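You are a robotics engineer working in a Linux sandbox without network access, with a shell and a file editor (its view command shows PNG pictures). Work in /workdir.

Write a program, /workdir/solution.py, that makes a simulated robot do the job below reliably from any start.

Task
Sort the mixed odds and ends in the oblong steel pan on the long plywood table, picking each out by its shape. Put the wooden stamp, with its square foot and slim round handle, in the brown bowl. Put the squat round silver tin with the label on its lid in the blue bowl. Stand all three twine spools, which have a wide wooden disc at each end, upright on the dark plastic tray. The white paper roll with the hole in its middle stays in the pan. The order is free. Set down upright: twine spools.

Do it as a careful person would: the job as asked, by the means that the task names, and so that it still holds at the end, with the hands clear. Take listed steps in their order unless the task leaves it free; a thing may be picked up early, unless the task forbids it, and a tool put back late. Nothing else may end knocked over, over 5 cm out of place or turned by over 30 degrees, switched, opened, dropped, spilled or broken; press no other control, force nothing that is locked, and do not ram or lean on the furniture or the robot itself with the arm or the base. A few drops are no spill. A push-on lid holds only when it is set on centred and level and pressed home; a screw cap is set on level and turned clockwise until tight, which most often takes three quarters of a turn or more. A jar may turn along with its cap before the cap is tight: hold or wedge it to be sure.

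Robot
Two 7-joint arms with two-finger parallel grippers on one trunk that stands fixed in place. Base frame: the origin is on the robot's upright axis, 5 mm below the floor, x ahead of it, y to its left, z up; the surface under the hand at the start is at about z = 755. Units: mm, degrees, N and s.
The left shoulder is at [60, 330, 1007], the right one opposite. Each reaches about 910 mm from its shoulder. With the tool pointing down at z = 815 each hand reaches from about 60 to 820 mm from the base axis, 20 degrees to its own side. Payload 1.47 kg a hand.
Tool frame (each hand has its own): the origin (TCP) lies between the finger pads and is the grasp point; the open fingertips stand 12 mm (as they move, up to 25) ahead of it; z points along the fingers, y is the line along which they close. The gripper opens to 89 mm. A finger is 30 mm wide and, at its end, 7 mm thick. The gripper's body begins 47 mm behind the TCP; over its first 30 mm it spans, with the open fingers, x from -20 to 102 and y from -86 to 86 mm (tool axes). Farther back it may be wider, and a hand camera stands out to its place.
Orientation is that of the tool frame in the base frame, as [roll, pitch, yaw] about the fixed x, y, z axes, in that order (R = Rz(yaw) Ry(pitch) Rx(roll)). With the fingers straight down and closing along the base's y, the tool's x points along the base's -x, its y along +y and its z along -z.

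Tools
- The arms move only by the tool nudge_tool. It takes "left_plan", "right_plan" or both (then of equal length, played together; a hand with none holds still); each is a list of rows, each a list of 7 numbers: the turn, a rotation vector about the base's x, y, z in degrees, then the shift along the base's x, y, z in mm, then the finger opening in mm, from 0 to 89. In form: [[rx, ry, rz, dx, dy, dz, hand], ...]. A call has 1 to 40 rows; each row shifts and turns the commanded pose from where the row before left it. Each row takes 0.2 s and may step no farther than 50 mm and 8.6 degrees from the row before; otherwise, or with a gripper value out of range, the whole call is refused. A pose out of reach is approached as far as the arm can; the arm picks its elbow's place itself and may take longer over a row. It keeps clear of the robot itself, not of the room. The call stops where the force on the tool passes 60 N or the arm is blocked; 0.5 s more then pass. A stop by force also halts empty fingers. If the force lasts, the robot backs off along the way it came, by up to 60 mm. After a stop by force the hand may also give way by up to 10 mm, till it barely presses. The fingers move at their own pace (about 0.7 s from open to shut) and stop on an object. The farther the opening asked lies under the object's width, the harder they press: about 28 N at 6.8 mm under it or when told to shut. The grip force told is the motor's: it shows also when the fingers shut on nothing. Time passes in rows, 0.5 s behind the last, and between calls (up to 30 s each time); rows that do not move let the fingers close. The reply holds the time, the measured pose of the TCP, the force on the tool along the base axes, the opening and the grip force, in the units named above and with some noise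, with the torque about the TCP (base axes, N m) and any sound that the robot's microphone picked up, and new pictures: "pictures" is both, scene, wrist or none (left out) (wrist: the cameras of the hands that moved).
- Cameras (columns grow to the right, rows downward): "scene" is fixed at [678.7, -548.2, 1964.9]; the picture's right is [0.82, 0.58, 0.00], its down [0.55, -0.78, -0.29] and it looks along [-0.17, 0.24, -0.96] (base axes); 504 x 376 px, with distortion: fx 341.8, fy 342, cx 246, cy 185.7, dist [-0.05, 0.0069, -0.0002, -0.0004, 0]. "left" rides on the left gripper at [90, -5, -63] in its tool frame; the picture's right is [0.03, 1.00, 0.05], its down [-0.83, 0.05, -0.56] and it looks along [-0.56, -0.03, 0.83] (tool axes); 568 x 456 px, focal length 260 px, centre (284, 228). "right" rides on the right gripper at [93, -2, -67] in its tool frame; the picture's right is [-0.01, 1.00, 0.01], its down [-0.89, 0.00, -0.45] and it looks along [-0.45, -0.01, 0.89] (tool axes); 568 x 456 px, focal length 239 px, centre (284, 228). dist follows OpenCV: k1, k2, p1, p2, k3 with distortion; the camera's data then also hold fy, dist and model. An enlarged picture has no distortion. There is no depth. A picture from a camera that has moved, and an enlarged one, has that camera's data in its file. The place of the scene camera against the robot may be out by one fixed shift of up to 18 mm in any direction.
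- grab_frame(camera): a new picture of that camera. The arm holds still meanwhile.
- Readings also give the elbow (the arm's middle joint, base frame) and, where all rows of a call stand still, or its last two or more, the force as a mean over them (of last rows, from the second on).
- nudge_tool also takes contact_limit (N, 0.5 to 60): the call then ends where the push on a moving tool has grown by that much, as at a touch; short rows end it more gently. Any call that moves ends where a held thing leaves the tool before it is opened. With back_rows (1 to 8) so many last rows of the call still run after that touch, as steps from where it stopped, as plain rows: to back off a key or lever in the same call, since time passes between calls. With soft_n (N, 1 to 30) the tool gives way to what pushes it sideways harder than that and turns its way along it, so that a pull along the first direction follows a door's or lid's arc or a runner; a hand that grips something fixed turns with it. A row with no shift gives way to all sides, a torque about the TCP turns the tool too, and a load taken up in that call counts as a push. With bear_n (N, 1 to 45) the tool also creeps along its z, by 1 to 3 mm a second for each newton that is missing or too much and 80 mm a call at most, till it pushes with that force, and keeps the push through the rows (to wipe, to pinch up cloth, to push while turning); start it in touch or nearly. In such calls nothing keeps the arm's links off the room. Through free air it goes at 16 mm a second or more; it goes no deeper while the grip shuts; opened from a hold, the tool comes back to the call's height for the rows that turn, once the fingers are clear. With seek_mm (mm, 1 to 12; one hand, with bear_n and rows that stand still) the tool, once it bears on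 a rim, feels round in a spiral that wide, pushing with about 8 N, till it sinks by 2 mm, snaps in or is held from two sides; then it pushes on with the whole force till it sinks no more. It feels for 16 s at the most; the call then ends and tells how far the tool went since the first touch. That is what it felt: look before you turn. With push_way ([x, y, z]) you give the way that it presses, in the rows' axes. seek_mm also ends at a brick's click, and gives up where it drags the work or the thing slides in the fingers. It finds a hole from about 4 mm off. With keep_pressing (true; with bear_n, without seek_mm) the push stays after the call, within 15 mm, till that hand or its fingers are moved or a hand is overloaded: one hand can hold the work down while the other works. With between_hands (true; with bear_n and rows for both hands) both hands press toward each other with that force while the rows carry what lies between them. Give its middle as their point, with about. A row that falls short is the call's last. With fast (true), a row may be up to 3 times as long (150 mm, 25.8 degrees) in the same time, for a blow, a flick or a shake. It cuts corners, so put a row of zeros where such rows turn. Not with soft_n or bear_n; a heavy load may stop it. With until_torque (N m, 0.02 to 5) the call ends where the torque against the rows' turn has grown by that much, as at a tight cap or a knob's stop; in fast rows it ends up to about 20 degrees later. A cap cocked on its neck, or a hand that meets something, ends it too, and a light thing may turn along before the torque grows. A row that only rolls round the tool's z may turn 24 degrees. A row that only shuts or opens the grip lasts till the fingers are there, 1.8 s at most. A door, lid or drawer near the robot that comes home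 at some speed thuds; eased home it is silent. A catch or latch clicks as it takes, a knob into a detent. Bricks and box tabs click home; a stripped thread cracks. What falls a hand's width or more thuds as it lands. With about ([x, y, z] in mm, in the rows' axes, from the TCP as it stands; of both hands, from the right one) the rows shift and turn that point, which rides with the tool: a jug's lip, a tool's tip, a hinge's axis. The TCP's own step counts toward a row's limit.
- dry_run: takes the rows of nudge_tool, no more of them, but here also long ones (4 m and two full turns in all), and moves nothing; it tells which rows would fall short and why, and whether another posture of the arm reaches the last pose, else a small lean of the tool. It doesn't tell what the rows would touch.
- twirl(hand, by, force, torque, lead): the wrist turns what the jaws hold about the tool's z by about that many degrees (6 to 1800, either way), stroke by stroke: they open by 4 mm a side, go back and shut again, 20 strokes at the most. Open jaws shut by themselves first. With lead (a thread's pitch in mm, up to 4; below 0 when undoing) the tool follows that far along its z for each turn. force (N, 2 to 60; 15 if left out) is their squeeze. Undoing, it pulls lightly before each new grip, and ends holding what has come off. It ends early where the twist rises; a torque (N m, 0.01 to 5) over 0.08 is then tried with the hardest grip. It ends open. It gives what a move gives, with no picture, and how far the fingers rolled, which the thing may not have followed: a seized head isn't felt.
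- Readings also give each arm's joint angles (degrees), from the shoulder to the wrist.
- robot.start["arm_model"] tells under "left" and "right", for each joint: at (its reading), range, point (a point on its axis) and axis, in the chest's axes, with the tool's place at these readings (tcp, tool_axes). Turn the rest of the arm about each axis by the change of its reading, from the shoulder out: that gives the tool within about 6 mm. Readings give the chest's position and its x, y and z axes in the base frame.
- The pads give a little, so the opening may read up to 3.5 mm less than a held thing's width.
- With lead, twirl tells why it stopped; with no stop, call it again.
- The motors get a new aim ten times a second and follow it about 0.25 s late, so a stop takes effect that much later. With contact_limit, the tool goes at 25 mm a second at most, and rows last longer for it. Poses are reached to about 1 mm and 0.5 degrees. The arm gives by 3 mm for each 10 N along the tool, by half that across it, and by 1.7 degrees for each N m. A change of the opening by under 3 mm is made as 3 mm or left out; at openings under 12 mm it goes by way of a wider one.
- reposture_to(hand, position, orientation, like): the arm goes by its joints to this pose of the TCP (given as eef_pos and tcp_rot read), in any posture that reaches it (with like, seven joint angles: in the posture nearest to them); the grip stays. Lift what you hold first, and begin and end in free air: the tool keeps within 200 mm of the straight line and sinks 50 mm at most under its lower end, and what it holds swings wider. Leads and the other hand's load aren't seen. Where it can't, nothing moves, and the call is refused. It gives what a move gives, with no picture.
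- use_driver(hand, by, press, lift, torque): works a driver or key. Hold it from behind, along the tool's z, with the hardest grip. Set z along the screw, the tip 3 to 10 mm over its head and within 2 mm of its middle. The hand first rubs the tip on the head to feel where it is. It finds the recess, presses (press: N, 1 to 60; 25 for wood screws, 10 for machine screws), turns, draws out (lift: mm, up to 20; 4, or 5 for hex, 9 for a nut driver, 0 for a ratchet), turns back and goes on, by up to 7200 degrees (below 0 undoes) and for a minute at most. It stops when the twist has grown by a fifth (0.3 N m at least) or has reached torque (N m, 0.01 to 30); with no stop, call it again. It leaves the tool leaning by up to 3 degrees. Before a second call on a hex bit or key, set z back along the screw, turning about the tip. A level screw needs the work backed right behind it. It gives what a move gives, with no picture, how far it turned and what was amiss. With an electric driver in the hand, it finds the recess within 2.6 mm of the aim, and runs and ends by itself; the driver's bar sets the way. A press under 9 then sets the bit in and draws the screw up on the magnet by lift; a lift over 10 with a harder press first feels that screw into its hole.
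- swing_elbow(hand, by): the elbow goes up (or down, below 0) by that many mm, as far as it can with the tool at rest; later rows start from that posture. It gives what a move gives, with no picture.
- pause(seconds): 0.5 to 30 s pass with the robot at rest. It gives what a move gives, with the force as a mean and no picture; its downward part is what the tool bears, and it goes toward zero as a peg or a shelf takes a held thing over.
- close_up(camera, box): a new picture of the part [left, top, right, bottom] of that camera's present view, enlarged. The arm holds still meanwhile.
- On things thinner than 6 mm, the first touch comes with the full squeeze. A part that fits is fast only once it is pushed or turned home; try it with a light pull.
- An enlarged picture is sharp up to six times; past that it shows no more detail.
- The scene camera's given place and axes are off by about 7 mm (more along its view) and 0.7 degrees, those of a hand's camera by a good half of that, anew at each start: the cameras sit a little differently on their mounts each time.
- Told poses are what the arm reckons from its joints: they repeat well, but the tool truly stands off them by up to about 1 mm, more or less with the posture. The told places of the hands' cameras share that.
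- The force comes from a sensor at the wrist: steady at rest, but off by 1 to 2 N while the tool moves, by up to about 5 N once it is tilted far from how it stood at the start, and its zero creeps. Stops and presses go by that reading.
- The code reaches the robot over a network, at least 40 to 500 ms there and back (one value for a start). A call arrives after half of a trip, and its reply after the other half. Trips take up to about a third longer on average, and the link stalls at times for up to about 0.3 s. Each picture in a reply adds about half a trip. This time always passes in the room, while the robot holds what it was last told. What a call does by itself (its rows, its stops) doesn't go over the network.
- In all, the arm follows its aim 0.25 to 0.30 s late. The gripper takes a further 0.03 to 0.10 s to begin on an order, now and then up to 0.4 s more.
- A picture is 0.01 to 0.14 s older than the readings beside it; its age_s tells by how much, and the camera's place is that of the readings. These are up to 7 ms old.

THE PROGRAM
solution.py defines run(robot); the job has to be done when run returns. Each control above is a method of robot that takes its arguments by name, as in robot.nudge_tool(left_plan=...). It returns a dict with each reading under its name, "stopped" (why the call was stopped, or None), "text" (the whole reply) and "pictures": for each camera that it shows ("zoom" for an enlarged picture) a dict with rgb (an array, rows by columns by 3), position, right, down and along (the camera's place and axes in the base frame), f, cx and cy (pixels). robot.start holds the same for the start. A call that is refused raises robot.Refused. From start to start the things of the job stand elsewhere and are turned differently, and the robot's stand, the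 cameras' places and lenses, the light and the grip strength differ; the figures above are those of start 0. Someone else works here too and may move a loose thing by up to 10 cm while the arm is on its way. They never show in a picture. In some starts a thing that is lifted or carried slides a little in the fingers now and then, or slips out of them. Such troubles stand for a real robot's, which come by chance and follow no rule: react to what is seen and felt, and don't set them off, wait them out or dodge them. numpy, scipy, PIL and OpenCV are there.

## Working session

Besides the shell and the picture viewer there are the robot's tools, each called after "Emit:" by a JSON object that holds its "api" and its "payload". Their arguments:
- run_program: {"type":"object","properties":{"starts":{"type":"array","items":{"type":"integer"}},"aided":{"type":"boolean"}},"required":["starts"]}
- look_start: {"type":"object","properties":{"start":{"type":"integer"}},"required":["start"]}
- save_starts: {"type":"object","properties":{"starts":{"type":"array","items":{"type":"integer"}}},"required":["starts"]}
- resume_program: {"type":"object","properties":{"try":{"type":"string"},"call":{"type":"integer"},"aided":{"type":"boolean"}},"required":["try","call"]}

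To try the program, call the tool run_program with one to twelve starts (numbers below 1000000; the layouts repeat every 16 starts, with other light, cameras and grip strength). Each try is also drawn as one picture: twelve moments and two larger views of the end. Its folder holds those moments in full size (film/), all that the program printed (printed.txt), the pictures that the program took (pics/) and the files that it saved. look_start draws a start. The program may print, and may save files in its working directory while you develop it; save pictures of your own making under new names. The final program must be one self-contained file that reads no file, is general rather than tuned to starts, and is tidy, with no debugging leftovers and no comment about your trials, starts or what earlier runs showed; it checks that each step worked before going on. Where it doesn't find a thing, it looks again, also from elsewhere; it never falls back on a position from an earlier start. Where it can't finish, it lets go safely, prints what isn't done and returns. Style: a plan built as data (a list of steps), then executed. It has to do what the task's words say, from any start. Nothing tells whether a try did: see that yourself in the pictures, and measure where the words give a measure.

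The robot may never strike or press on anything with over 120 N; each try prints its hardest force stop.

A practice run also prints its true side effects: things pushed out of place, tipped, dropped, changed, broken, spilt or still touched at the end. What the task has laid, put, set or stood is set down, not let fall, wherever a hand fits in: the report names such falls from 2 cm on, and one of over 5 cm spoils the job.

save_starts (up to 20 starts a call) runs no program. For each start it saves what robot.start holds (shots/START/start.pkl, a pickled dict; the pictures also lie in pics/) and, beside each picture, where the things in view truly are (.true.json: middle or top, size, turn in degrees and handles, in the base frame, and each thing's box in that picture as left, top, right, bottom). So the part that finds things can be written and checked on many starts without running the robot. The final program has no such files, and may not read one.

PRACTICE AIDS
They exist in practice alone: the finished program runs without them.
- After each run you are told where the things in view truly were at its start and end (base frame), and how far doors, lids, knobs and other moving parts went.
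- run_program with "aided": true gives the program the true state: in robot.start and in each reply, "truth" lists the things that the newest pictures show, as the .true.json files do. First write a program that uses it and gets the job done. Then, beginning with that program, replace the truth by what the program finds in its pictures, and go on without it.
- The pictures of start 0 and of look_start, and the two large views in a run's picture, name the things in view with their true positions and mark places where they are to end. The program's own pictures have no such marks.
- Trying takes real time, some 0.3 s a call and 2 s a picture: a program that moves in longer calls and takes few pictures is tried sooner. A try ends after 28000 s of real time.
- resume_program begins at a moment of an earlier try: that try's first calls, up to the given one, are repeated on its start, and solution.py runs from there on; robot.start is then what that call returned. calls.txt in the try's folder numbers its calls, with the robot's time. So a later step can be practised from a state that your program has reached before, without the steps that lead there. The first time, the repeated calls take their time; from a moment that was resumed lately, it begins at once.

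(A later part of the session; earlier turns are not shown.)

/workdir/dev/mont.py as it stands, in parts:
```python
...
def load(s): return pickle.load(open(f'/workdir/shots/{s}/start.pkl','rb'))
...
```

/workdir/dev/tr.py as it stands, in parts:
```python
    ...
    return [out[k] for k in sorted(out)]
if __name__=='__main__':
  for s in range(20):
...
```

```bash
cd /workdir; cat > solution.py <<'E'
import numpy as np, pickle
from scipy.spatial.transform import Rotation as Rot
def run(robot):
    st=robot.start
    T=st['truth']
    print(type(T), T if not isinstance(T,dict) else {k:str(v)[:300] for k,v in T.items()})
    things=T if isinstance(T,list) else sum([v['things'] if isinstance(v,dict) else v for v in T.values()],[])
    pan=[t for t in things if t['name']=='steel pan'][0]
    last=[st]
    def move(h,p,R,g):
        r=last[0]
        p0=np.array(r[h+'_eef_pos']); R0=Rot.from_euler('xyz',r[h+'_tcp_rot'],degrees=True)
        rv=(R*R0.inv()).as_rotvec(degrees=True); d=np.array(p)-p0
        n=int(max(np.linalg.norm(d)/40,np.linalg.norm(rv)/8))+1
        r=robot.nudge_tool(**{h+'_plan':[list(rv/n)+list(d/n)+[g]]*n+[[0]*6+[g]]*2})
        last[0]=r; print(p,r['text'][:900]); return r
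    out=[]
    z=robot.close_up(camera='scene',box=[205,155,320,240]); print(z['text'],{k:v for k,v in z['pictures']['zoom'].items() if k!='rgb'},z['pictures']['zoom']['rgb'].shape)
    z=robot.close_up(camera='scene',box=[0,0,504,376]); print({k:v for k,v in z['pictures']['zoom'].items() if k!='rgb'},z['pictures']['zoom']['rgb'].shape)
    c=np.array(pan['centre'])
    R=Rot.from_euler('z',-47,degrees=True)*Rot.from_euler('xyz',[180,0,180],degrees=True)
    move('right',[c[0]+20,c[1]-20,920],R,89)
    z=robot.grab_frame(camera='right'); print(z.keys())
    z=robot.close_up(camera='right',box=[100,0,468,250]); print({k:v for k,v in z['pictures']['zoom'].items() if k!='rgb'},z['pictures']['zoom']['rgb'].shape)
    z=robot.close_up(camera='right',box=[140,40,300,180]); print({k:v for k,v in z['pictures']['zoom'].items() if k!='rgb'},z['pictures']['zoom']['rgb'].shape)
    # look at the right gripper with the left camera
    move('right',[500,-250,1000],Rot.from_euler('z',-90,degrees=True)*Rot.from_euler('xyz',[180,0,180],degrees=True),89)
    move('left',[500,30,1000],Rot.from_euler('z',-90,degrees=True)*Rot.from_euler('y',-30,degrees=True)*Rot.from_euler('xyz',[180,0,180],degrees=True),89)
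    for g in [89,65,45,20,0]:
        r=robot.nudge_tool(right_plan=[[0]*6+[g]]*3); print(g,r['right_grip_width'],r['right_grip_force'],r['time_s'],r['right_eef_pos'],r['right_tcp_rot'])
        z=robot.close_up(camera='left',box=[184,0,384,200])
    robot.grab_frame(camera='left')
    print(robot.dry_run(right_plan=[[0,0,0,600,0,0,89]]))
    print(robot.dry_run(right_plan=[[0,0,90,0,0,0,89]]*4))
    print(robot.dry_run(right_plan=[[0,0,0,10,0,0,89]]*2))
E
```

```text
(no output)
```

Emit:
{"api": "run_program", "payload": {"starts": [0], "aided": true}}

```text
start 0: the program ran to its end; ended at 17 s after 22 calls; force stops 0; side effects: none; picture: runs/002_start0/film.png
truly, at the start (base frame, mm): loyalty stamp middle [525.0, -220.0, 788.0], turned 152.0 degrees; curry bowl middle [836.0, 83.0, 783.0], turned -166.0 degrees; film tin middle [641.0, -218.0, 777.0], turned -62.0 degrees; rice bowl middle [271.0, -674.0, 783.0], turned -106.0 degrees; twine spool middle [600.0, -171.0, 781.0], turned 78.0 degrees; black serving tray middle [801.0, -459.0, 763.0], turned -59.0 degrees; twine spool middle [511.0, -342.0, 781.0], turned -28.0 degrees; twine spool middle [467.0, -305.0, 781.0], turned 7.0 degrees; label roll middle [573.0, -293.0, 779.0], turned -47.0 degrees; steel pan middle [549.0, -267.0, 789.0], turned -47.0 degrees
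truly, at the end (base frame, mm): loyalty stamp middle [525.0, -220.0, 788.0], turned 152.0 degrees; curry bowl middle [836.0, 83.0, 783.0], turned -166.0 degrees; film tin middle [641.0, -218.0, 777.0], turned -62.0 degrees; rice bowl middle [271.0, -674.0, 783.0], turned -106.0 degrees; twine spool middle [600.0, -171.0, 781.0], turned 78.0 degrees; black serving tray middle [801.0, -459.0, 763.0], turned -59.0 degrees; twine spool middle [511.0, -342.0, 781.0], turned -28.0 degrees; twine spool middle [467.0, -305.0, 781.0], turned 7.0 degrees; label roll middle [573.0, -293.0, 779.0], turned -47.0 degrees; steel pan middle [549.0, -267.0, 789.0], turned -47.0 degrees
, 'size': [280.0, 400.0, 16.0], 'yaw': -59.0, 'tilt': 0, 'foot_top_z': [755.0, 771.0]}, {'name': 'twine spool', 'centre': [511.0, -342.0, 781.0], 'size': [44.0, 42.0, 44.0], 'yaw': -28.0, 'tilt': 0, 'foot_top_z': [759.0, 803.0]}, {'name': 'twine spool', 'centre': [467.0, -305.0, 781.0], 'size': [44.0, 42.0, 44.0], 'yaw': 7.0, 'tilt': 0, 'foot_top_z': [759.0, 803.0]}, {'name': 'label roll', 'centre': [573.0, -293.0, 779.0], 'size': [52.0, 52.0, 40.0], 'yaw': -47.0, 'tilt': 0, 'foot_top_z': [759.0, 799.0]}, {'name': 'steel pan', 'centre': [549.0, -267.0, 789.0], 'size': [178.0, 314.0, 68.0], 'yaw': -47.0, 'tilt': 0, 'foot_top_z': [755.0, 823.0]}], 'pictures': {}}
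{'stopped': None, 'text': 'right hand would fall short: row 1, 2 (row 1: joint 7 at its end (1 is at the shoulder); short by 9.0 mm and 0.0 degrees; another posture of the arm reaches the last pose)', 'right hand would fall short': 'row 1, 2 (row 1: joint 7 at its end (1 is at the shoulder); short by 9.0 mm and 0.0 degrees; another posture of the arm reaches the last pose)', 'truth': [{'name': 'loyalty stamp', 'centre': [525.0, -220.0, 788.0], 'size': [32.0, 32.0, 58.0], 'yaw': 152.0, 'tilt': 0, 'foot_top_z': [759.0, 817.0]}, {'name': 'curry bowl', 'centre': [836.0, 83.0, 783.0], 'size': [124.0, 118.0, 57.0], 'yaw': -166.0, 'tilt': 0, 'foot_top_z': [755.0, 812.0]}, {'name': 'film tin', 'centre': [641.0, -218.0, 777.0], 'size': [50.0, 50.0, 35.0], 'yaw': -62.0, 'tilt': 0, 'foot_top_z': [759.0, 794.0]}, {'name': 'rice bowl', 'centre': [271.0, -674.0, 783.0], 'size': [124.0, 118.0, 57.0], 'yaw': -106.0, 'tilt': 0, 'foot_top_z': [755.0, 812.0]}, {'name': 'twine spool', 'centre': [600.0, -171.0, 781.0], 'size': [44.0, 42.0, 44.0], 'yaw': 78.0, 'tilt': 0, 'foot_top_z': [759.0, 803.0]}, {'name': 'black serving tray', 'centre': [801.0, -459.0, 763.0], 'size': [280.0, 400.0, 16.0], 'yaw': -59.0, 'tilt': 0, 'foot_top_z': [755.0, 771.0]}, {'name': 'twine spool', 'centre': [511.0, -342.0, 781.0], 'size': [44.0, 42.0, 44.0], 'yaw': -28.0, 'tilt': 0, 'foot_top_z': [759.0, 803.0]}, {'name': 'twine spool', 'centre': [467.0, -305.0, 781.0], 'size': [44.0, 42.0, 44.0], 'yaw': 7.0, 'tilt': 0, 'foot_top_z': [759.0, 803.0]}, {'name': 'label roll', 'centre': [573.0, -293.0, 779.0], 'size': [52.0, 52.0, 40.0], 'yaw': -47.0, 'tilt': 0, 'foot_top_z': [759.0, 799.0]}, {'name': 'steel pan', 'centre': [549.0, -267.0, 789.0], 'size': [178.0, 314.0, 68.0], 'yaw': -47.0, 'tilt': 0, 'foot_top_z': [755.0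, 823.0]}], 'pictures': {}}
```

```bash
cd /workdir; ls runs runs/002_start0 runs/002_start0/pics; cut -c1-420 runs/002_start0/printed.txt | grep -v "^chest" | head -120; cat runs/002_start0/calls.txt | cut -c1-150
```

```text
runs:
002_start0

runs/002_start0:
calls.txt
film
film.png
pics
printed.txt
solution.py

runs/002_start0/pics:
000_left.json
000_left.png
000_right.json
000_right.png
000_scene.json
000_scene.png
001_zoom.json
001_zoom.png
002_zoom.json
002_zoom.png
004_right.json
004_right.png
005_zoom.json
005_zoom.png
006_zoom.json
006_zoom.png
011_zoom.json
011_zoom.png
013_zoom.json
013_zoom.png
015_zoom.json
015_zoom.png
018_zoom.json
018_zoom.png
020_zoom.json
020_zoom.png
021_left.json
021_left.png
<class 'list'> [{'name': 'loyalty stamp', 'centre': [525.0, -220.0, 788.0], 'size': [32.0, 32.0, 58.0], 'yaw': 152.0, 'tilt': 0, 'foot_top_z': [759.0, 817.0]}, {'name': 'curry bowl', 'centre': [836.0, 83.0, 783.0], 'size': [124.0, 118.0, 57.0], 'yaw': -166.0, 'tilt': 0, 'foot_top_z': [755.0, 812.0]}, {'name': 'film tin', 'centre': [641.0, -218.0, 777.0], 'size': [50.0, 50.0, 35.0], 'yaw': -62.0, 'tilt': 0, 'foot_top_
4.37 times; it has an f, cx and cy of its own {'position': array([ 678.7, -548.2, 1964.9]), 'right': array([0.8155, 0.5787, 0.    ]), 'down': array([ 0.5541, -0.7808, -0.2885]), 'along': array([-0.167 ,  0.2353, -0.9575]), 'f': 1493.4, 'cx': 179.5, 'cy': 136.3, 'age_s': 0.085} (376, 504, 3)
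{'position': array([ 678.7, -548.2, 1964.9]), 'right': array([0.8155, 0.5787, 0.    ]), 'down': array([ 0.5541, -0.7808, -0.2885]), 'along': array([-0.167 ,  0.2353, -0.9575]), 'f': 327.9, 'cx': 245.3, 'cy': 185.6, 'age_s': 0.092} (376, 504, 3)
[np.float64(569.0), np.float64(-287.0), 920] time_s: 2.7
left_eef_pos: [462.8, -9.7, 1064.6]
left_tcp_rot: [-180.0, 0.0, 180.0]
left_force: [0.0, -0.1, 0.0]
left_torque: [0.01, 0.01, 0.0]
left_grip_width: 88.8
left_grip_force: 0.0
left_joint angles: [28.9, 9.8, 12.6, 89.2, -2.2, 81.2, -138.4]
left_elbow: [142.0, 272.1, 1287.0]
right_eef_pos: [552.7, -304.5, 941.3]
right_tcp_rot: [-179.7, 0.1, 138.4]
right_force: [0.1, 0.0, 0.1]
right_torque: [0.01, 0.01, 0.0]
right_grip_width: 88.8
right_grip_force: 0.1
right_joint angles: [-122.0, -99.9, 55.1, 107.0, 89.6, 125.9, 175.5]
right_elbow: [252.0, -104.1, 986.1]
right hand out of reach, approached as far as the arm can: row 8 (row 8: joint 7 at its end (1 is at the shoulder); short by 32.0 mm and 5.0 degrees)
right joints allow a turn about the tool's z of: [0.0, -350.0]
dict_keys(['stopped', 'text', 'taken', 'truth', 'pictures'])
{'position': array([ 481.8, -244.3, 1007.2]), 'right': array([ 0.6697,  0.7426, -0.0149]), 'down': array([ 0.665 , -0.5905,  0.4572]), 'along': array([ 0.3308, -0.316 , -0.8892]), 'f': 368.4, 'cx': 284.0, 'cy': 351.9, 'age_s': 0.052} (456, 568, 3)
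{'position': array([ 481.7, -244.5, 1007. ]), 'right': array([ 0.6697,  0.7425, -0.0145]), 'down': array([ 0.6649, -0.5908,  0.4569]), 'along': array([ 0.3307, -0.3156, -0.8894]), 'f': 777.4, 'cx': 492.5, 'cy': 612.3, 'age_s': 0.022} (456, 568, 3)
[500, -250, 1000] time_s: 4.2
left_eef_pos: [462.7, -9.9, 1064.6]
left_tcp_rot: [-180.0, 0.0, 180.0]
left_force: [-0.1, 0.0, -0.1]
left_torque: [-0.01, -0.01, 0.0]
left_grip_width: 88.8
left_grip_force: 0.2
left_joint angles: [28.9, 9.8, 12.6, 89.2, -2.2, 81.2, -138.3]
left_elbow: [142.1, 271.0, 1287.1]
right_eef_pos: [552.6, -304.6, 941.3]
right_tcp_rot: [-179.8, 0.1, 138.4]
right_force: [0.0, -0.2, 0.0]
right_torque: [0.03, 0.0, 0.0]
right_grip_width: 88.8
right_grip_force: 0.0
right_joint angles: [-122.0, -99.9, 55.2, 107.0, 89.6, 125.9, 175.5]
right_elbow: [252.0, -104.1, 986.1]
right hand out of reach, approached as far as the arm can: row 1 (row 1: joint 7 at its end (1 is at the shoulder); short by 14.0 mm and 7.0 degrees)
right joints allow a turn about the tool's z of: [0.0, -350.0]
[500, 30, 1000] time_s: 8.7
left_eef_pos: [493.6, 24.4, 1009.5]
left_tcp_rot: [-176.5, 25.8, 106.3]
left_force: [0.1, 1.5, -0.5]
left_torque: [-0.22, 0.0, -0.01]
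left_grip_width: 88.8
left_grip_force: 0.0
left_joint angles: [-28.8, 103.1, 129.1, 111.4, -87.5, 104.9, -175.5]
left_elbow: [335.9, 434.8, 973.1]
left hand out of reach, approached as far as the arm can: row 11 (row 11: joint 7 at its end (1 is at the shoulder); short by 7.0 mm and 8.0 degrees)
right_eef_pos: [552.2, -305.0, 941.5]
right_tcp_rot: [-179.8, 0.1, 138.4]
right_force: [-0.1, 0.0, 0.2]
right_torque: [0.02, -0.01, 0.0]
right_grip_width: 88.8
right_grip_force: 0.0
right_joint angles: [-122.0, -99.9, 55.1, 107.1, 89.6, 125.9, 175.4]
right_elbow: [252.0, -104.1, 986.1]
left joints allow a turn about the tool's z of: [0.0, -350.0]
89 88.8 0.1 9.9 [552.3, -304.4, 941.5] [-179.8, 0.1, 138.4]
65 64.9 0.1 11.5 [552.3, -304.5, 941.5] [-179.8, 0.1, 138.4]
45 44.7 0.0 13.0 [552.3, -304.4, 941.5] [-179.8, 0.1, 138.4]
20 19.9 0.0 14.6 [552.3, -304.4, 941.5] [-179.8, 0.1, 138.4]
0 0.0 22.7 16.1 [552.3, -304.4, 941.5] [-179.8, 0.1, 138.4]
{'stopped': None, 'text': 'right hand would fall short: row 1 (row 1: joint 7 at its end (1 is at the shoulder); short by 599.0 mm and 0.0 degrees; no clear posture reaches the last pose from here)', 'right hand would fall short': 'row 1 (row 1: joint 7 at its end (1 is at the shoulder); short by 599.0 mm and 0.0 degrees; no clear posture reaches the last pose from here)', 'truth': [{'name': 'loyalty stamp', 'centre'
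{'stopped': None, 'text': 'every row is in reach', 'every row is in reach': '', 'truth': [{'name': 'loyalty stamp', 'centre': [525.0, -220.0, 788.0], 'size': [32.0, 32.0, 58.0], 'yaw': 152.0, 'tilt': 0, 'foot_top_z': [759.0, 817.0]}, {'name': 'curry bowl', 'centre': [836.0, 83.0, 783.0], 'size': [124.0, 118.0, 57.0], 'yaw': -166.0, 'tilt': 0, 'foot_top_z': [755.0, 812.0]}, {'name': 'film tin', 'centre': [641.0, -218.
{'stopped': None, 'text': 'right hand would fall short: row 1, 2 (row 1: joint 7 at its end (1 is at the shoulder); short by 9.0 mm and 0.0 degrees; another posture of the arm reaches the last pose)', 'right hand would fall short': 'row 1, 2 (row 1: joint 7 at its end (1 is at the shoulder); short by 9.0 mm and 0.0 degrees; another posture of the arm reaches the last pose)', 'truth': [{'name': 'loyalty stamp', 'centr
1 0.1 s close_up
2 0.2 s close_up
3 2.7 s nudge_tool
4 2.8 s grab_frame
5 2.9 s close_up
6 3.3 s close_up
7 4.2 s nudge_tool
8 8.7 s nudge_tool
9 9.9 s nudge_tool
10 10.0 s close_up
11 11.5 s nudge_tool
12 11.6 s close_up
13 13.0 s nudge_tool
14 13.1 s close_up
15 14.6 s nudge_tool
16 14.7 s close_up
17 16.1 s nudge_tool
18 16.2 s close_up
19 16.4 s grab_frame
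20 16.5 s dry_run
21 16.6 s dry_run
22 16.6 s dry_run
```

View /workdir/runs/002_start0/film.png

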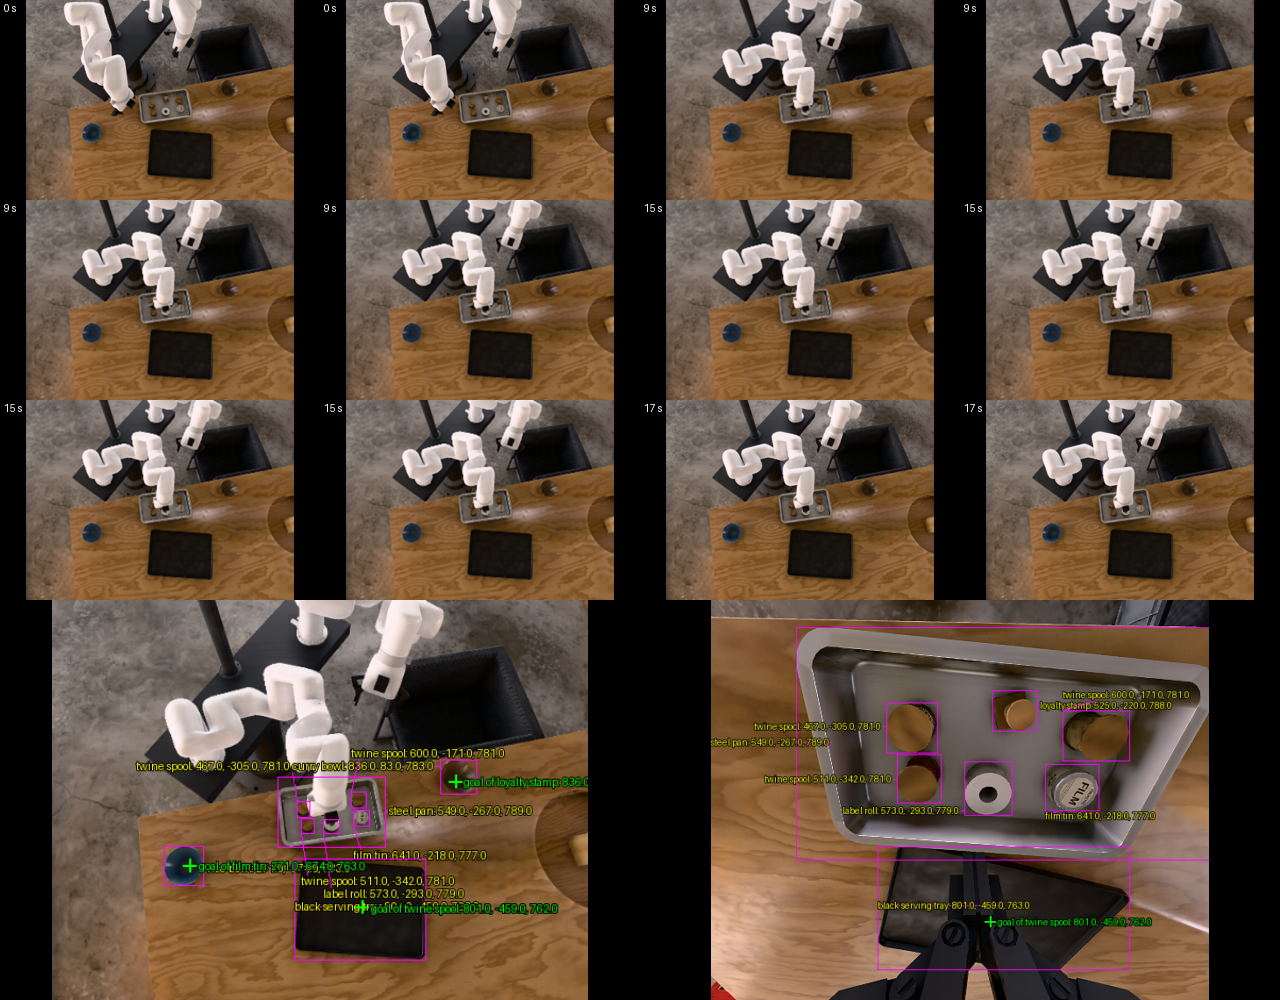

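```bash
cd /workdir; cat > dev/tile.py <<'E'
import sys,cv2,numpy as np
def tile(ims,out,cols=3,W=None,labels=None):
    ims=[cv2.imread(i) if isinstance(i,str) else i for i in ims]
    if W: ims=[cv2.resize(i,(W,int(i.shape[0]*W/i.shape[1])),interpolation=cv2.INTER_AREA) for i in ims]
    h=max(i.shape[0] for i in ims); w=max(i.shape[1] for i in ims)
    rows=(len(ims)+cols-1)//cols
    o=np.zeros((rows*h,cols*w,3),np.uint8)
    for k,i in enumerate(ims):
        if i.ndim==2: i=cv2.cvtColor(i,cv2.COLOR_GRAY2BGR)
        i=i.copy()
        if labels: cv2.putText(i,str(labels[k]),(4,14),0,0.5,(0,255,255),1)
        o[k//cols*h:k//cols*h+i.shape[0],k%cols*w:k%cols*w+i.shape[1]]=i
    cv2.imwrite(out,o)
if __name__=='__main__':
    tile(sys.argv[3:],'/workdir/dev/t.png',int(sys.argv[1]),int(sys.argv[2]),[a.split('/')[-1] for a in sys.argv[3:]])
E
P=runs/002_start0/pics; python3 dev/tile.py 3 0 $P/001_zoom.png $P/004_right.png $P/005_zoom.png $P/006_zoom.png $P/011_zoom.png $P/021_left.png
```

```text
(no output)
```

View /workdir/dev/t.png

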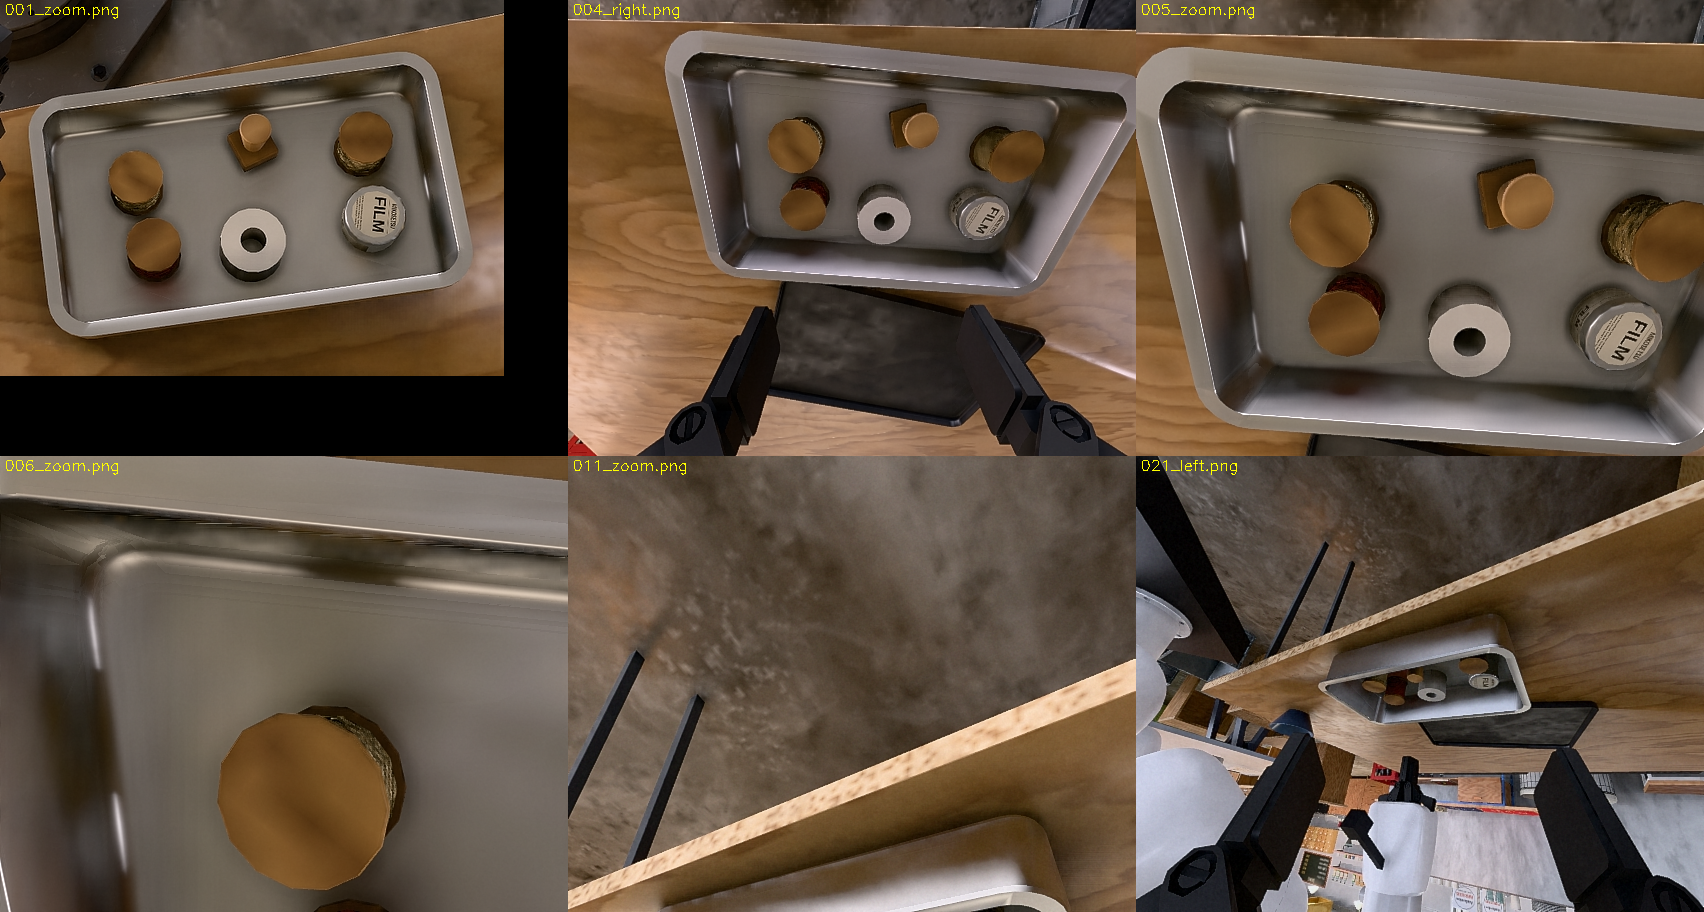

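```bash
cd /workdir; python3 -c "
import pickle
for s in range(20):
    d=pickle.load(open(f'shots/{s}/start.pkl','rb'))
    import numpy as np
    o=[]
    for h in ['left','right']:
        p=d['pictures'][h]; o+=[np.round(d[h+'_joint angles']).astype(int).tolist(), np.round(p['position']-d[h+'_eef_pos']).astype(int).tolist(), round(np.degrees(np.arccos(-p['along'][2]))), round(p['f']), p['rgb'].shape[:2], p.get('dist','')]
    print(s,*o, d['pictures']['scene']['rgb'].shape[:2], d['pictures']['scene'].get('model'))
"
cat > solution.py <<'E'
import numpy as np, pickle
from scipy.spatial.transform import Rotation as Rot
def ori(az,lean=0):
    # az: azimuth of the camera side
    return Rot.from_euler('z',az,degrees=True)*Rot.from_euler('y',-lean,degrees=True)*Rot.from_euler('x',180,degrees=True)
def run(robot):
    st=robot.start
    T=st['truth']
    get=lambda n:[t for t in T if t['name']==n]
    last=[st]; shots=[]
    def move(h,p,R,g,step=40,**kw):
        r=last[0]
        p0=np.array(r[h+'_eef_pos']); R0=Rot.from_euler('xyz',r[h+'_tcp_rot'],degrees=True)
        if p is None: p=p0
        rv=(R*R0.inv()).as_rotvec(degrees=True); d=np.array(p)-p0
        n=int(max(np.linalg.norm(d)/step,np.linalg.norm(rv)/8))+1
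        r=robot.nudge_tool(**{h+'_plan':[list(rv/n)+list(d/n)+[g]]*n+[[0]*6+[g]]*2},**kw)
        last[0]=r; print(h,np.round(p,1),g,'->',r['time_s'],r[h+'_eef_pos'],r[h+'_grip_width'],r[h+'_grip_force'],r[h+'_force'],r[h+'_joint angles'],r['stopped'],{k:v for k,v in r.items() if k not in st}); return r
    def shot(name,cam,at=None,half=100):
        z=robot.grab_frame(camera=cam)['pictures'][cam]
        if at is not None:
            d=np.array(at)-z['position']; w=d@z['along']; u=z['cx']+z['f']*(d@z['right'])/w; v=z['cy']+z['f']*(d@z['down'])/w; s=half*z['f']/w
            r=robot.close_up(camera=cam,box=[max(0,u-s*1.25),max(0,v-s),min(568,u+s*1.25),min(456,v+s)]); z=r['pictures']['zoom']
        shots.append((name,z,{k:v for k,v in last[0].items() if k!='pictures'}))
    for az in (-90,0): move('right',None,ori(az),89)
    for az in (-90,0): move('left',None,ori(az),89)
    side=lambda: move('left',[450,130,1100],ori(90,50),89)
    P=np.array([450,-150,1000.])
    side()
    move('right',P,ori(-90),89)
    for g in (89,62,40,0):
        move('right',P,ori(-90),g); shot(f'grip{g}','left',P+[0,0,50],90); shot(f'own{g}','right')
    move('right',P,ori(0),60); shot('gripside','left',P+[0,0,70],110)
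    move('left',[350,400,1100],ori(45,0),89)
    for name,k,az,g,dz in (('twine spool',[550,-52],-18,62,0),('film tin',[601,148],-18,68,10),('loyalty stamp',[510,58],-18,45,18)):
        t=min(get(name),key=lambda t:np.hypot(*(np.array(t['centre'][:2])-k))); c=np.array(t['centre'])+[0,0,dz+8]
        move('right',c+[0,0,100],ori(az),g); shot(name+'hover','right')
        move('right',c,ori(az),g,15); shot(name+'down','right')
        move('right',c,ori(az),0); 
        move('right',c+[0,0,100],ori(az),0); shot(name+'held','right')
        move('right',P,ori(-90),0); side(); shot(name,'left',P,55)
        move('right',P,ori(0),0); shot(name+'2','left',P,55)
        move('left',[350,400,1100],ori(45,0),89)
        move('right',c+[0,0,100],ori(az),0)
        move('right',c+[0,0,15],ori(az),0)
        move('right',c+[0,0,-10],ori(az),0,2,contact_limit=4)
        move('right',None,ori(az),g)
        move('right',c+[0,0,100],ori(az),g)
    b=np.array(get('rice bowl')[0]['centre'])
    move('right',b+[-90,0,110],ori(0),89); shot('bowl0','right',b,75)
    move('right',b+[0,0,110],ori(0),89); shot('bowl1','right',b,75)
    move('right',b+[0,0,110],ori(-90,20),89); shot('bowl2','right',b,75)
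    move('right',b+[0,-100,130],ori(-90,20),89)
    move('right',b+[0,-200,130],ori(-90,-50),89); shot('bowl3','right',b,65)
    pickle.dump(shots,open('geo.pkl','wb'))
E
```

```text
0 [29, 10, 13, 89, -2, 81, -138] [-90, -3, 63] 34 260 (456, 568)  [-76, -29, 44, 112, 20, 90, 144] [-92, -2, 66] 27 239 (456, 568)  (376, 504) radial
1 [95, -24, -57, 113, -20, 81, -137] [-91, 0, 67] 28 234 (456, 568)  [64, -34, -36, 123, -19, 86, -146] [-87, 3, 62] 35 235 (456, 568)  (376, 504) radial
2 [30, 9, 11, 91, -2, 80, -139] [-85, 4, 62] 28 262 (456, 568)  [-66, -32, 27, 117, 14, 92, 138] [-94, 4, 66] 31 211 (456, 568)  (376, 504) radial
3 [97, -38, -58, 122, -32, 82, -130] [-88, -2, 67] 29 238 (456, 568)  [31, -6, -1, 112, 0, 74, -150] [-90, -3, 63] 31 249 (456, 568)  (376, 504) radial
4 [-61, -29, 46, 125, 21, 77, 156] [-85, -2, 62] 27 234 (456, 568)  [27, 5, 10, 87, -1, 88, -143] [-90, 5, 65] 36 216 (456, 568)  (376, 504) radial
5 [43, -26, -21, 120, -9, 85, -155] [-83, 5, 62] 31 210 (456, 568)  [37, -11, 2, 106, 0, 85, -141] [-88, 1, 62] 31 242 (456, 568)  (376, 504) radial
6 [41, 19, 6, 79, -2, 82, -133] [-92, 3, 64] 30 223 (456, 568)  [-78, -22, 45, 124, 16, 73, 140] [-91, 0, 65] 33 234 (456, 568)  (376, 504) radial
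7 [70, -34, -41, 127, -22, 81, -142] [-86, 6, 66] 33 257 (456, 568)  [59, -24, -21, 120, -8, 83, -140] [-87, -1, 66] 31 234 (456, 568)  (376, 504) radial
8 [93, -38, -65, 120, -34, 81, -140] [-86, 1, 62] 31 238 (456, 568)  [91, -38, -51, 117, -29, 90, -133] [-92, 5, 65] 28 210 (456, 568)  (376, 504) radial
9 [72, -27, -42, 124, -18, 78, -143] [-88, 7, 62] 29 220 (456, 568)  [66, -16, -37, 121, -10, 72, -147] [-83, 1, 60] 35 228 (456, 568)  (376, 504) radial
10 [-44, -27, 28, 126, 12, 78, 158] [-93, 7, 66] 35 216 (456, 568)  [29, 8, 10, 82, -2, 90, -141] [-87, -6, 61] 33 216 (456, 568)  (376, 504) radial
11 [91, -44, -54, 126, -34, 84, -130] [-87, -4, 65] 31 231 (456, 568)  [48, -16, -10, 111, -3, 85, -141] [-87, 3, 65] 27 259 (456, 568)  (376, 504) radial
12 [90, -42, -48, 115, -30, 95, -132] [-87, 4, 64] 34 216 (456, 568)  [54, -20, -16, 118, -5, 81, -140] [-92, 0, 60] 34 252 (456, 568)  (376, 504) radial
13 [58, -35, -47, 128, -25, 79, -158] [-92, -2, 66] 28 255 (456, 568)  [30, 0, 4, 107, 0, 72, -146] [-96, 0, 66] 34 227 (456, 568)  (376, 504) radial
14 [65, -30, -36, 119, -17, 86, -146] [-87, 4, 65] 34 218 (456, 568)  [36, -8, 4, 105, 1, 83, -140] [-86, 3, 62] 33 224 (456, 568)  (376, 504) radial
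15 [49, -28, -15, 118, -7, 89, -144] [-87, -5, 65] 34 233 (456, 568)  [50, -16, -11, 112, -3, 84, -141] [-92, 3, 64] 29 230 (456, 568)  (376, 504) radial
16 [20, 20, 20, 82, -7, 79, -139] [-92, 3, 62] 31 225 (456, 568)  [-53, -39, 26, 125, 16, 92, 148] [-92, 5, 67] 36 252 (456, 568)  (376, 504) radial
17 [52, -22, -15, 114, -6, 88, -142] [-83, -1, 65] 33 240 (456, 568)  [87, -49, -45, 119, -32, 98, -132] [-92, 0, 63] 34 229 (456, 568)  (376, 504) radial
18 [47, 4, 2, 91, 0, 85, -132] [-87, -4, 66] 34 259 (456, 568)  [-65, -38, 27, 120, 16, 94, 138] [-92, 2, 61] 30 219 (456, 568)  (376, 504) radial
19 [70, -32, -41, 126, -21, 80, -143] [-90, -3, 64] 35 221 (456, 568)  [66, -19, -36, 119, -11, 77, -146] [-87, 5, 66] 33 252 (456, 568)  (376, 504) radial
```

```bash
cd /workdir; sed -i "s/for az in (-90,0): move('right'/for az in (90,0): move('right'/" solution.py
```

```text
(no output)
```

Emit:
{"api": "run_program", "payload": {"starts": [3], "aided": true}}

```text
start 3: the program crashed; ended at 24 s after 9 calls; force stops 0; side effects: none; picture: runs/003_start3/film.png
truly, at the start (base frame, mm): loyalty stamp middle [510.0, 58.0, 777.0], turned 7.0 degrees; curry bowl middle [721.0, 355.0, 772.0], turned -163.0 degrees; film tin middle [601.0, 148.0, 765.0], turned -67.0 degrees; rice bowl middle [696.0, -293.0, 772.0], turned 167.0 degrees; twine spool middle [544.0, 159.0, 770.0], turned 73.0 degrees; black serving tray middle [841.0, 52.0, 752.0], turned -21.0 degrees; twine spool middle [550.0, -52.0, 770.0], turned -180.0 degrees; twine spool middle [492.0, -6.0, 770.0], turned 110.0 degrees; steel pan middle [545.0, 59.0, 774.0], turned -18.0 degrees; label roll middle [578.0, 49.0, 768.0], turned -18.0 degrees
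truly, at the end (base frame, mm): loyalty stamp middle [510.0, 58.0, 777.0], turned 7.0 degrees; curry bowl middle [721.0, 355.0, 772.0], turned -163.0 degrees; film tin middle [601.0, 148.0, 765.0], turned -67.0 degrees; rice bowl middle [696.0, -293.0, 772.0], turned 167.0 degrees; twine spool middle [544.0, 159.0, 770.0], turned 73.0 degrees; black serving tray middle [841.0, 52.0, 752.0], turned -21.0 degrees; twine spool middle [550.0, -52.0, 770.0], turned -180.0 degrees; twine spool middle [492.0, -6.0, 770.0], turned 110.0 degrees; label roll middle [578.0, 49.0, 768.0], turned -18.0 degrees; steel pan middle [545.0, 59.0, 774.0], turned -18.0 degrees
ean force': [-0.01, 0.03, -0.14], 'right_mean force': [-0.02, 0.1, 0.16], "right joints allow a turn about the tool's z of": [140.0, -200.0]}
left [ 425.2  182.7 1022.5] 89 -> 10.8 [425.4, 182.4, 1022.5] 88.8 0.2 [0.2, 0.0, -0.2] [76.8, -24.8, -46.3, 123.7, -18.4, 75.0, -51.6] None {'left_mean force': [0.19, -0.07, -0.19], 'right_mean force': [0.05, -0.09, 0.01], "left joints allow a turn about the tool's z of": [160.0, -240.0]}
left [ 425.4  182.4 1022.5] 89 -> 14.4 [425.1, 182.6, 1022.4] 88.8 0.0 [0.0, -0.1, -0.1] [60.2, -19.9, -33.3, 124.3, -11.1, 72.9, 32.0] None {'left_mean force': [-0.05, -0.14, -0.07], 'right_mean force': [0.09, -0.11, 0.07], "left joints allow a turn about the tool's z of": [250.0, -150.0]}
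left [ 450  130 1100] 89 -> 17.7 [445.5, 139.8, 1086.6] 88.8 0.1 [1.1, -0.6, 0.1] [55.1, 7.0, -9.9, 94.8, -33.2, 104.4, 116.7] None {'left hand out of reach, approached as far as the arm can': 'row 12 (row 12: the arm would meet the other arm; short by 7.0 mm and 8.0 degrees)', "left joints allow a turn about the tool's z of": [290.0, -60.0]}
right [ 450. -150. 1000.] 89 -> 21.3 [450.7, -149.3, 999.8] 88.8 0.1 [0.1, 0.1, 0.1] [14.4, -8.4, 9.7, 120.4, 1.7, 68.3, 113.8] None {'left_mean force': [1.13, -0.59, 0.11], 'right_mean force': [0.07, 0.01, -0.04], "right joints allow a turn about the tool's z of": [60.0, -290.0]}
right [ 450. -150. 1000.] 89 -> 22.8 [449.5, -150.2, 999.8] 88.8 0.1 [0.0, 0.0, 0.2] [14.5, -9.0, 9.8, 121.1, 1.5, 67.8, 113.4] None {'left_mean force': [1.15, -0.62, 0.18], 'right_mean force': [-0.01, 0.07, 0.15], "right joints allow a turn about the tool's z of": [60.0, -290.0]}
Traceback (most recent call last):
  File "solution.py", line 32, in run
    move('right',P,ori(-90),g); shot(f'grip{g}','left',P+[0,0,50],90); shot(f'own{g}','right')
                                ~~~~^^^^^^^^^^^^^^^^^^^^^^^^^^^^^^^^^
  File "solution.py", line 23, in shot
    r=robot.close_up(camera=cam,box=[max(0,u-s*1.25),max(0,v-s),min(568,u+s*1.25),min(456,v+s)]); z=r['pictures']['zoom']
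Refused: 1086.438441213291 is not a number from 0 to 456
```

```bash
cd /workdir; sed -i "s/\[450,130,1100\],ori(90,50)/[450,130,1040],ori(90,-45)/" solution.py; sed -i "s/{k:v for k,v in r.items() if k not in st}/{k:v for k,v in r.items() if k not in st and 'allow' not in k and 'mean' not in k}/" solution.py
```

```text
(no output)
```

Emit:
{"api": "run_program", "payload": {"starts": [3], "aided": true}}

```text
start 3: the program ran to its end; ended at 162 s after 99 calls; force stops 0; side effects: pass pan was pushed out of place; picture: runs/004_start3/film.png
truly, at the start (base frame, mm): loyalty stamp middle [510.0, 58.0, 777.0], turned 7.0 degrees; curry bowl middle [721.0, 355.0, 772.0], turned -163.0 degrees; film tin middle [601.0, 148.0, 765.0], turned -67.0 degrees; rice bowl middle [696.0, -293.0, 772.0], turned 167.0 degrees; twine spool middle [544.0, 159.0, 770.0], turned 73.0 degrees; black serving tray middle [841.0, 52.0, 752.0], turned -21.0 degrees; twine spool middle [550.0, -52.0, 770.0], turned -180.0 degrees; twine spool middle [492.0, -6.0, 770.0], turned 110.0 degrees; steel pan middle [545.0, 59.0, 774.0], turned -18.0 degrees; label roll middle [578.0, 49.0, 768.0], turned -18.0 degrees
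truly, at the end (base frame, mm): loyalty stamp middle [505.0, -10.0, 763.0], turned 2.0 degrees; curry bowl middle [721.0, 355.0, 772.0], turned -163.0 degrees; film tin middle [604.0, 77.0, 765.0], turned -65.0 degrees; rice bowl middle [696.0, -293.0, 772.0], turned 167.0 degrees; twine spool middle [551.0, 95.0, 770.0], turned 68.0 degrees; black serving tray middle [841.0, 52.0, 752.0], turned -21.0 degrees; twine spool middle [553.0, -134.0, 770.0], turned -176.0 degrees; twine spool middle [497.0, -76.0, 770.0], turned 111.0 degrees
 0.1, 0.1] [43.2, 26.9, -2.9, 91.3, 1.3, 61.7, 58.2] None {}
right [510.  58. 803.] 45 -> 114.4 [512.4, 62.9, 819.7] 46.4 4.3 [-3.5, -0.3, 23.6] [43.5, 34.2, -2.8, 94.6, 0.9, 51.3, 58.9] None {}
right [510.  58. 803.] 0 -> 116.5 [507.4, 53.2, 786.7] 0.0 21.0 [0.0, 0.2, 0.1] [41.7, 35.6, -1.6, 98.3, 2.7, 46.4, 56.3] None {}
right [510.  58. 903.] 0 -> 118.3 [510.1, 58.3, 903.1] 0.0 21.4 [0.1, 0.2, 0.0] [42.5, 27.0, -2.1, 91.4, 1.2, 61.5, 58.3] None {}
right [ 450. -150. 1000.] 0 -> 121.9 [449.8, -149.9, 1000.2] 0.0 21.1 [0.2, 0.3, 0.0] [37.4, -8.8, -12.0, 120.8, -1.7, 68.1, 116.0] None {}
left [ 450  130 1040] 89 -> 124.7 [450.3, 130.1, 1039.9] 88.8 0.1 [-0.7, 0.4, 0.1] [50.9, -19.9, -38.6, 131.4, 37.1, 59.0, 84.8] None {}
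right [ 450. -150. 1000.] 0 -> 129.3 [450.3, -149.3, 1000.0] 0.0 20.9 [0.0, 0.1, -0.1] [41.4, -9.2, -15.7, 121.0, -2.5, 67.7, 26.9] None {}
left [ 350  400 1100] 89 -> 133.1 [350.2, 400.1, 1100.4] 88.8 0.0 [0.0, 0.0, -0.1] [37.5, -43.8, -31.8, 124.5, -21.3, 94.5, 56.5] None {}
right [510.  58. 903.] 0 -> 135.5 [509.9, 58.5, 902.8] 0.0 21.2 [-0.1, 0.1, -0.2] [51.2, 27.5, -12.8, 91.4, 6.5, 61.7, 54.8] None {}
right [510.  58. 818.] 0 -> 137.3 [510.0, 57.3, 818.2] 0.0 20.8 [0.0, 0.0, 0.1] [50.2, 33.9, -11.3, 96.0, 8.0, 51.0, 53.7] None {}
right [510.  58. 793.] 0 -> 141.2 [509.9, 58.7, 793.2] 0.0 21.5 [0.1, 0.0, 0.1] [50.0, 36.3, -10.8, 96.5, 8.5, 48.1, 53.5] None {}
right [509.9  58.7 793.2] 45 -> 142.6 [509.8, 58.8, 793.1] 44.5 0.0 [-0.1, -0.1, -0.1] [49.9, 36.2, -10.7, 96.7, 8.6, 47.8, 53.4] None {}
right [510.  58. 903.] 45 -> 144.4 [510.5, 57.8, 903.2] 44.5 0.1 [0.0, 0.2, 0.0] [50.1, 27.5, -11.6, 91.3, 6.1, 61.8, 54.8] None {}
right [ 606. -293.  882.] 89 -> 147.7 [606.2, -293.5, 881.9] 88.4 0.1 [0.2, 0.1, 0.2] [22.1, 20.9, -20.5, 105.7, 9.1, 55.1, -2.2] None {}
right [ 696. -293.  882.] 89 -> 150.4 [695.3, -292.1, 881.7] 88.4 0.1 [-0.2, 0.1, 0.0] [16.3, 38.6, -18.2, 78.3, 12.1, 65.2, -3.5] None {}
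right [ 696. -293.  882.] 89 -> 155.0 [696.9, -293.5, 881.8] 88.4 0.1 [0.1, 0.1, 0.0] [38.0, 48.1, -43.3, 75.4, 11.4, 67.8, 90.8] None {}
right [ 696. -393.  902.] 89 -> 157.8 [695.9, -393.5, 902.6] 88.4 0.0 [0.1, 0.0, 0.1] [30.6, 45.0, -44.4, 77.8, 10.5, 65.8, 82.0] None {}
right [ 696. -493.  902.] 89 -> 160.7 [695.6, -484.6, 901.2] 88.4 0.0 [0.5, -0.3, 0.1] [-26.1, 73.6, -13.2, 19.4, 51.6, 108.5, 65.4] None {'right hand out of reach, approached as far as the arm can': 'row 9 (row 9: the arm is stretched; short by 9.0 mm and 6.0 degrees)'}
```

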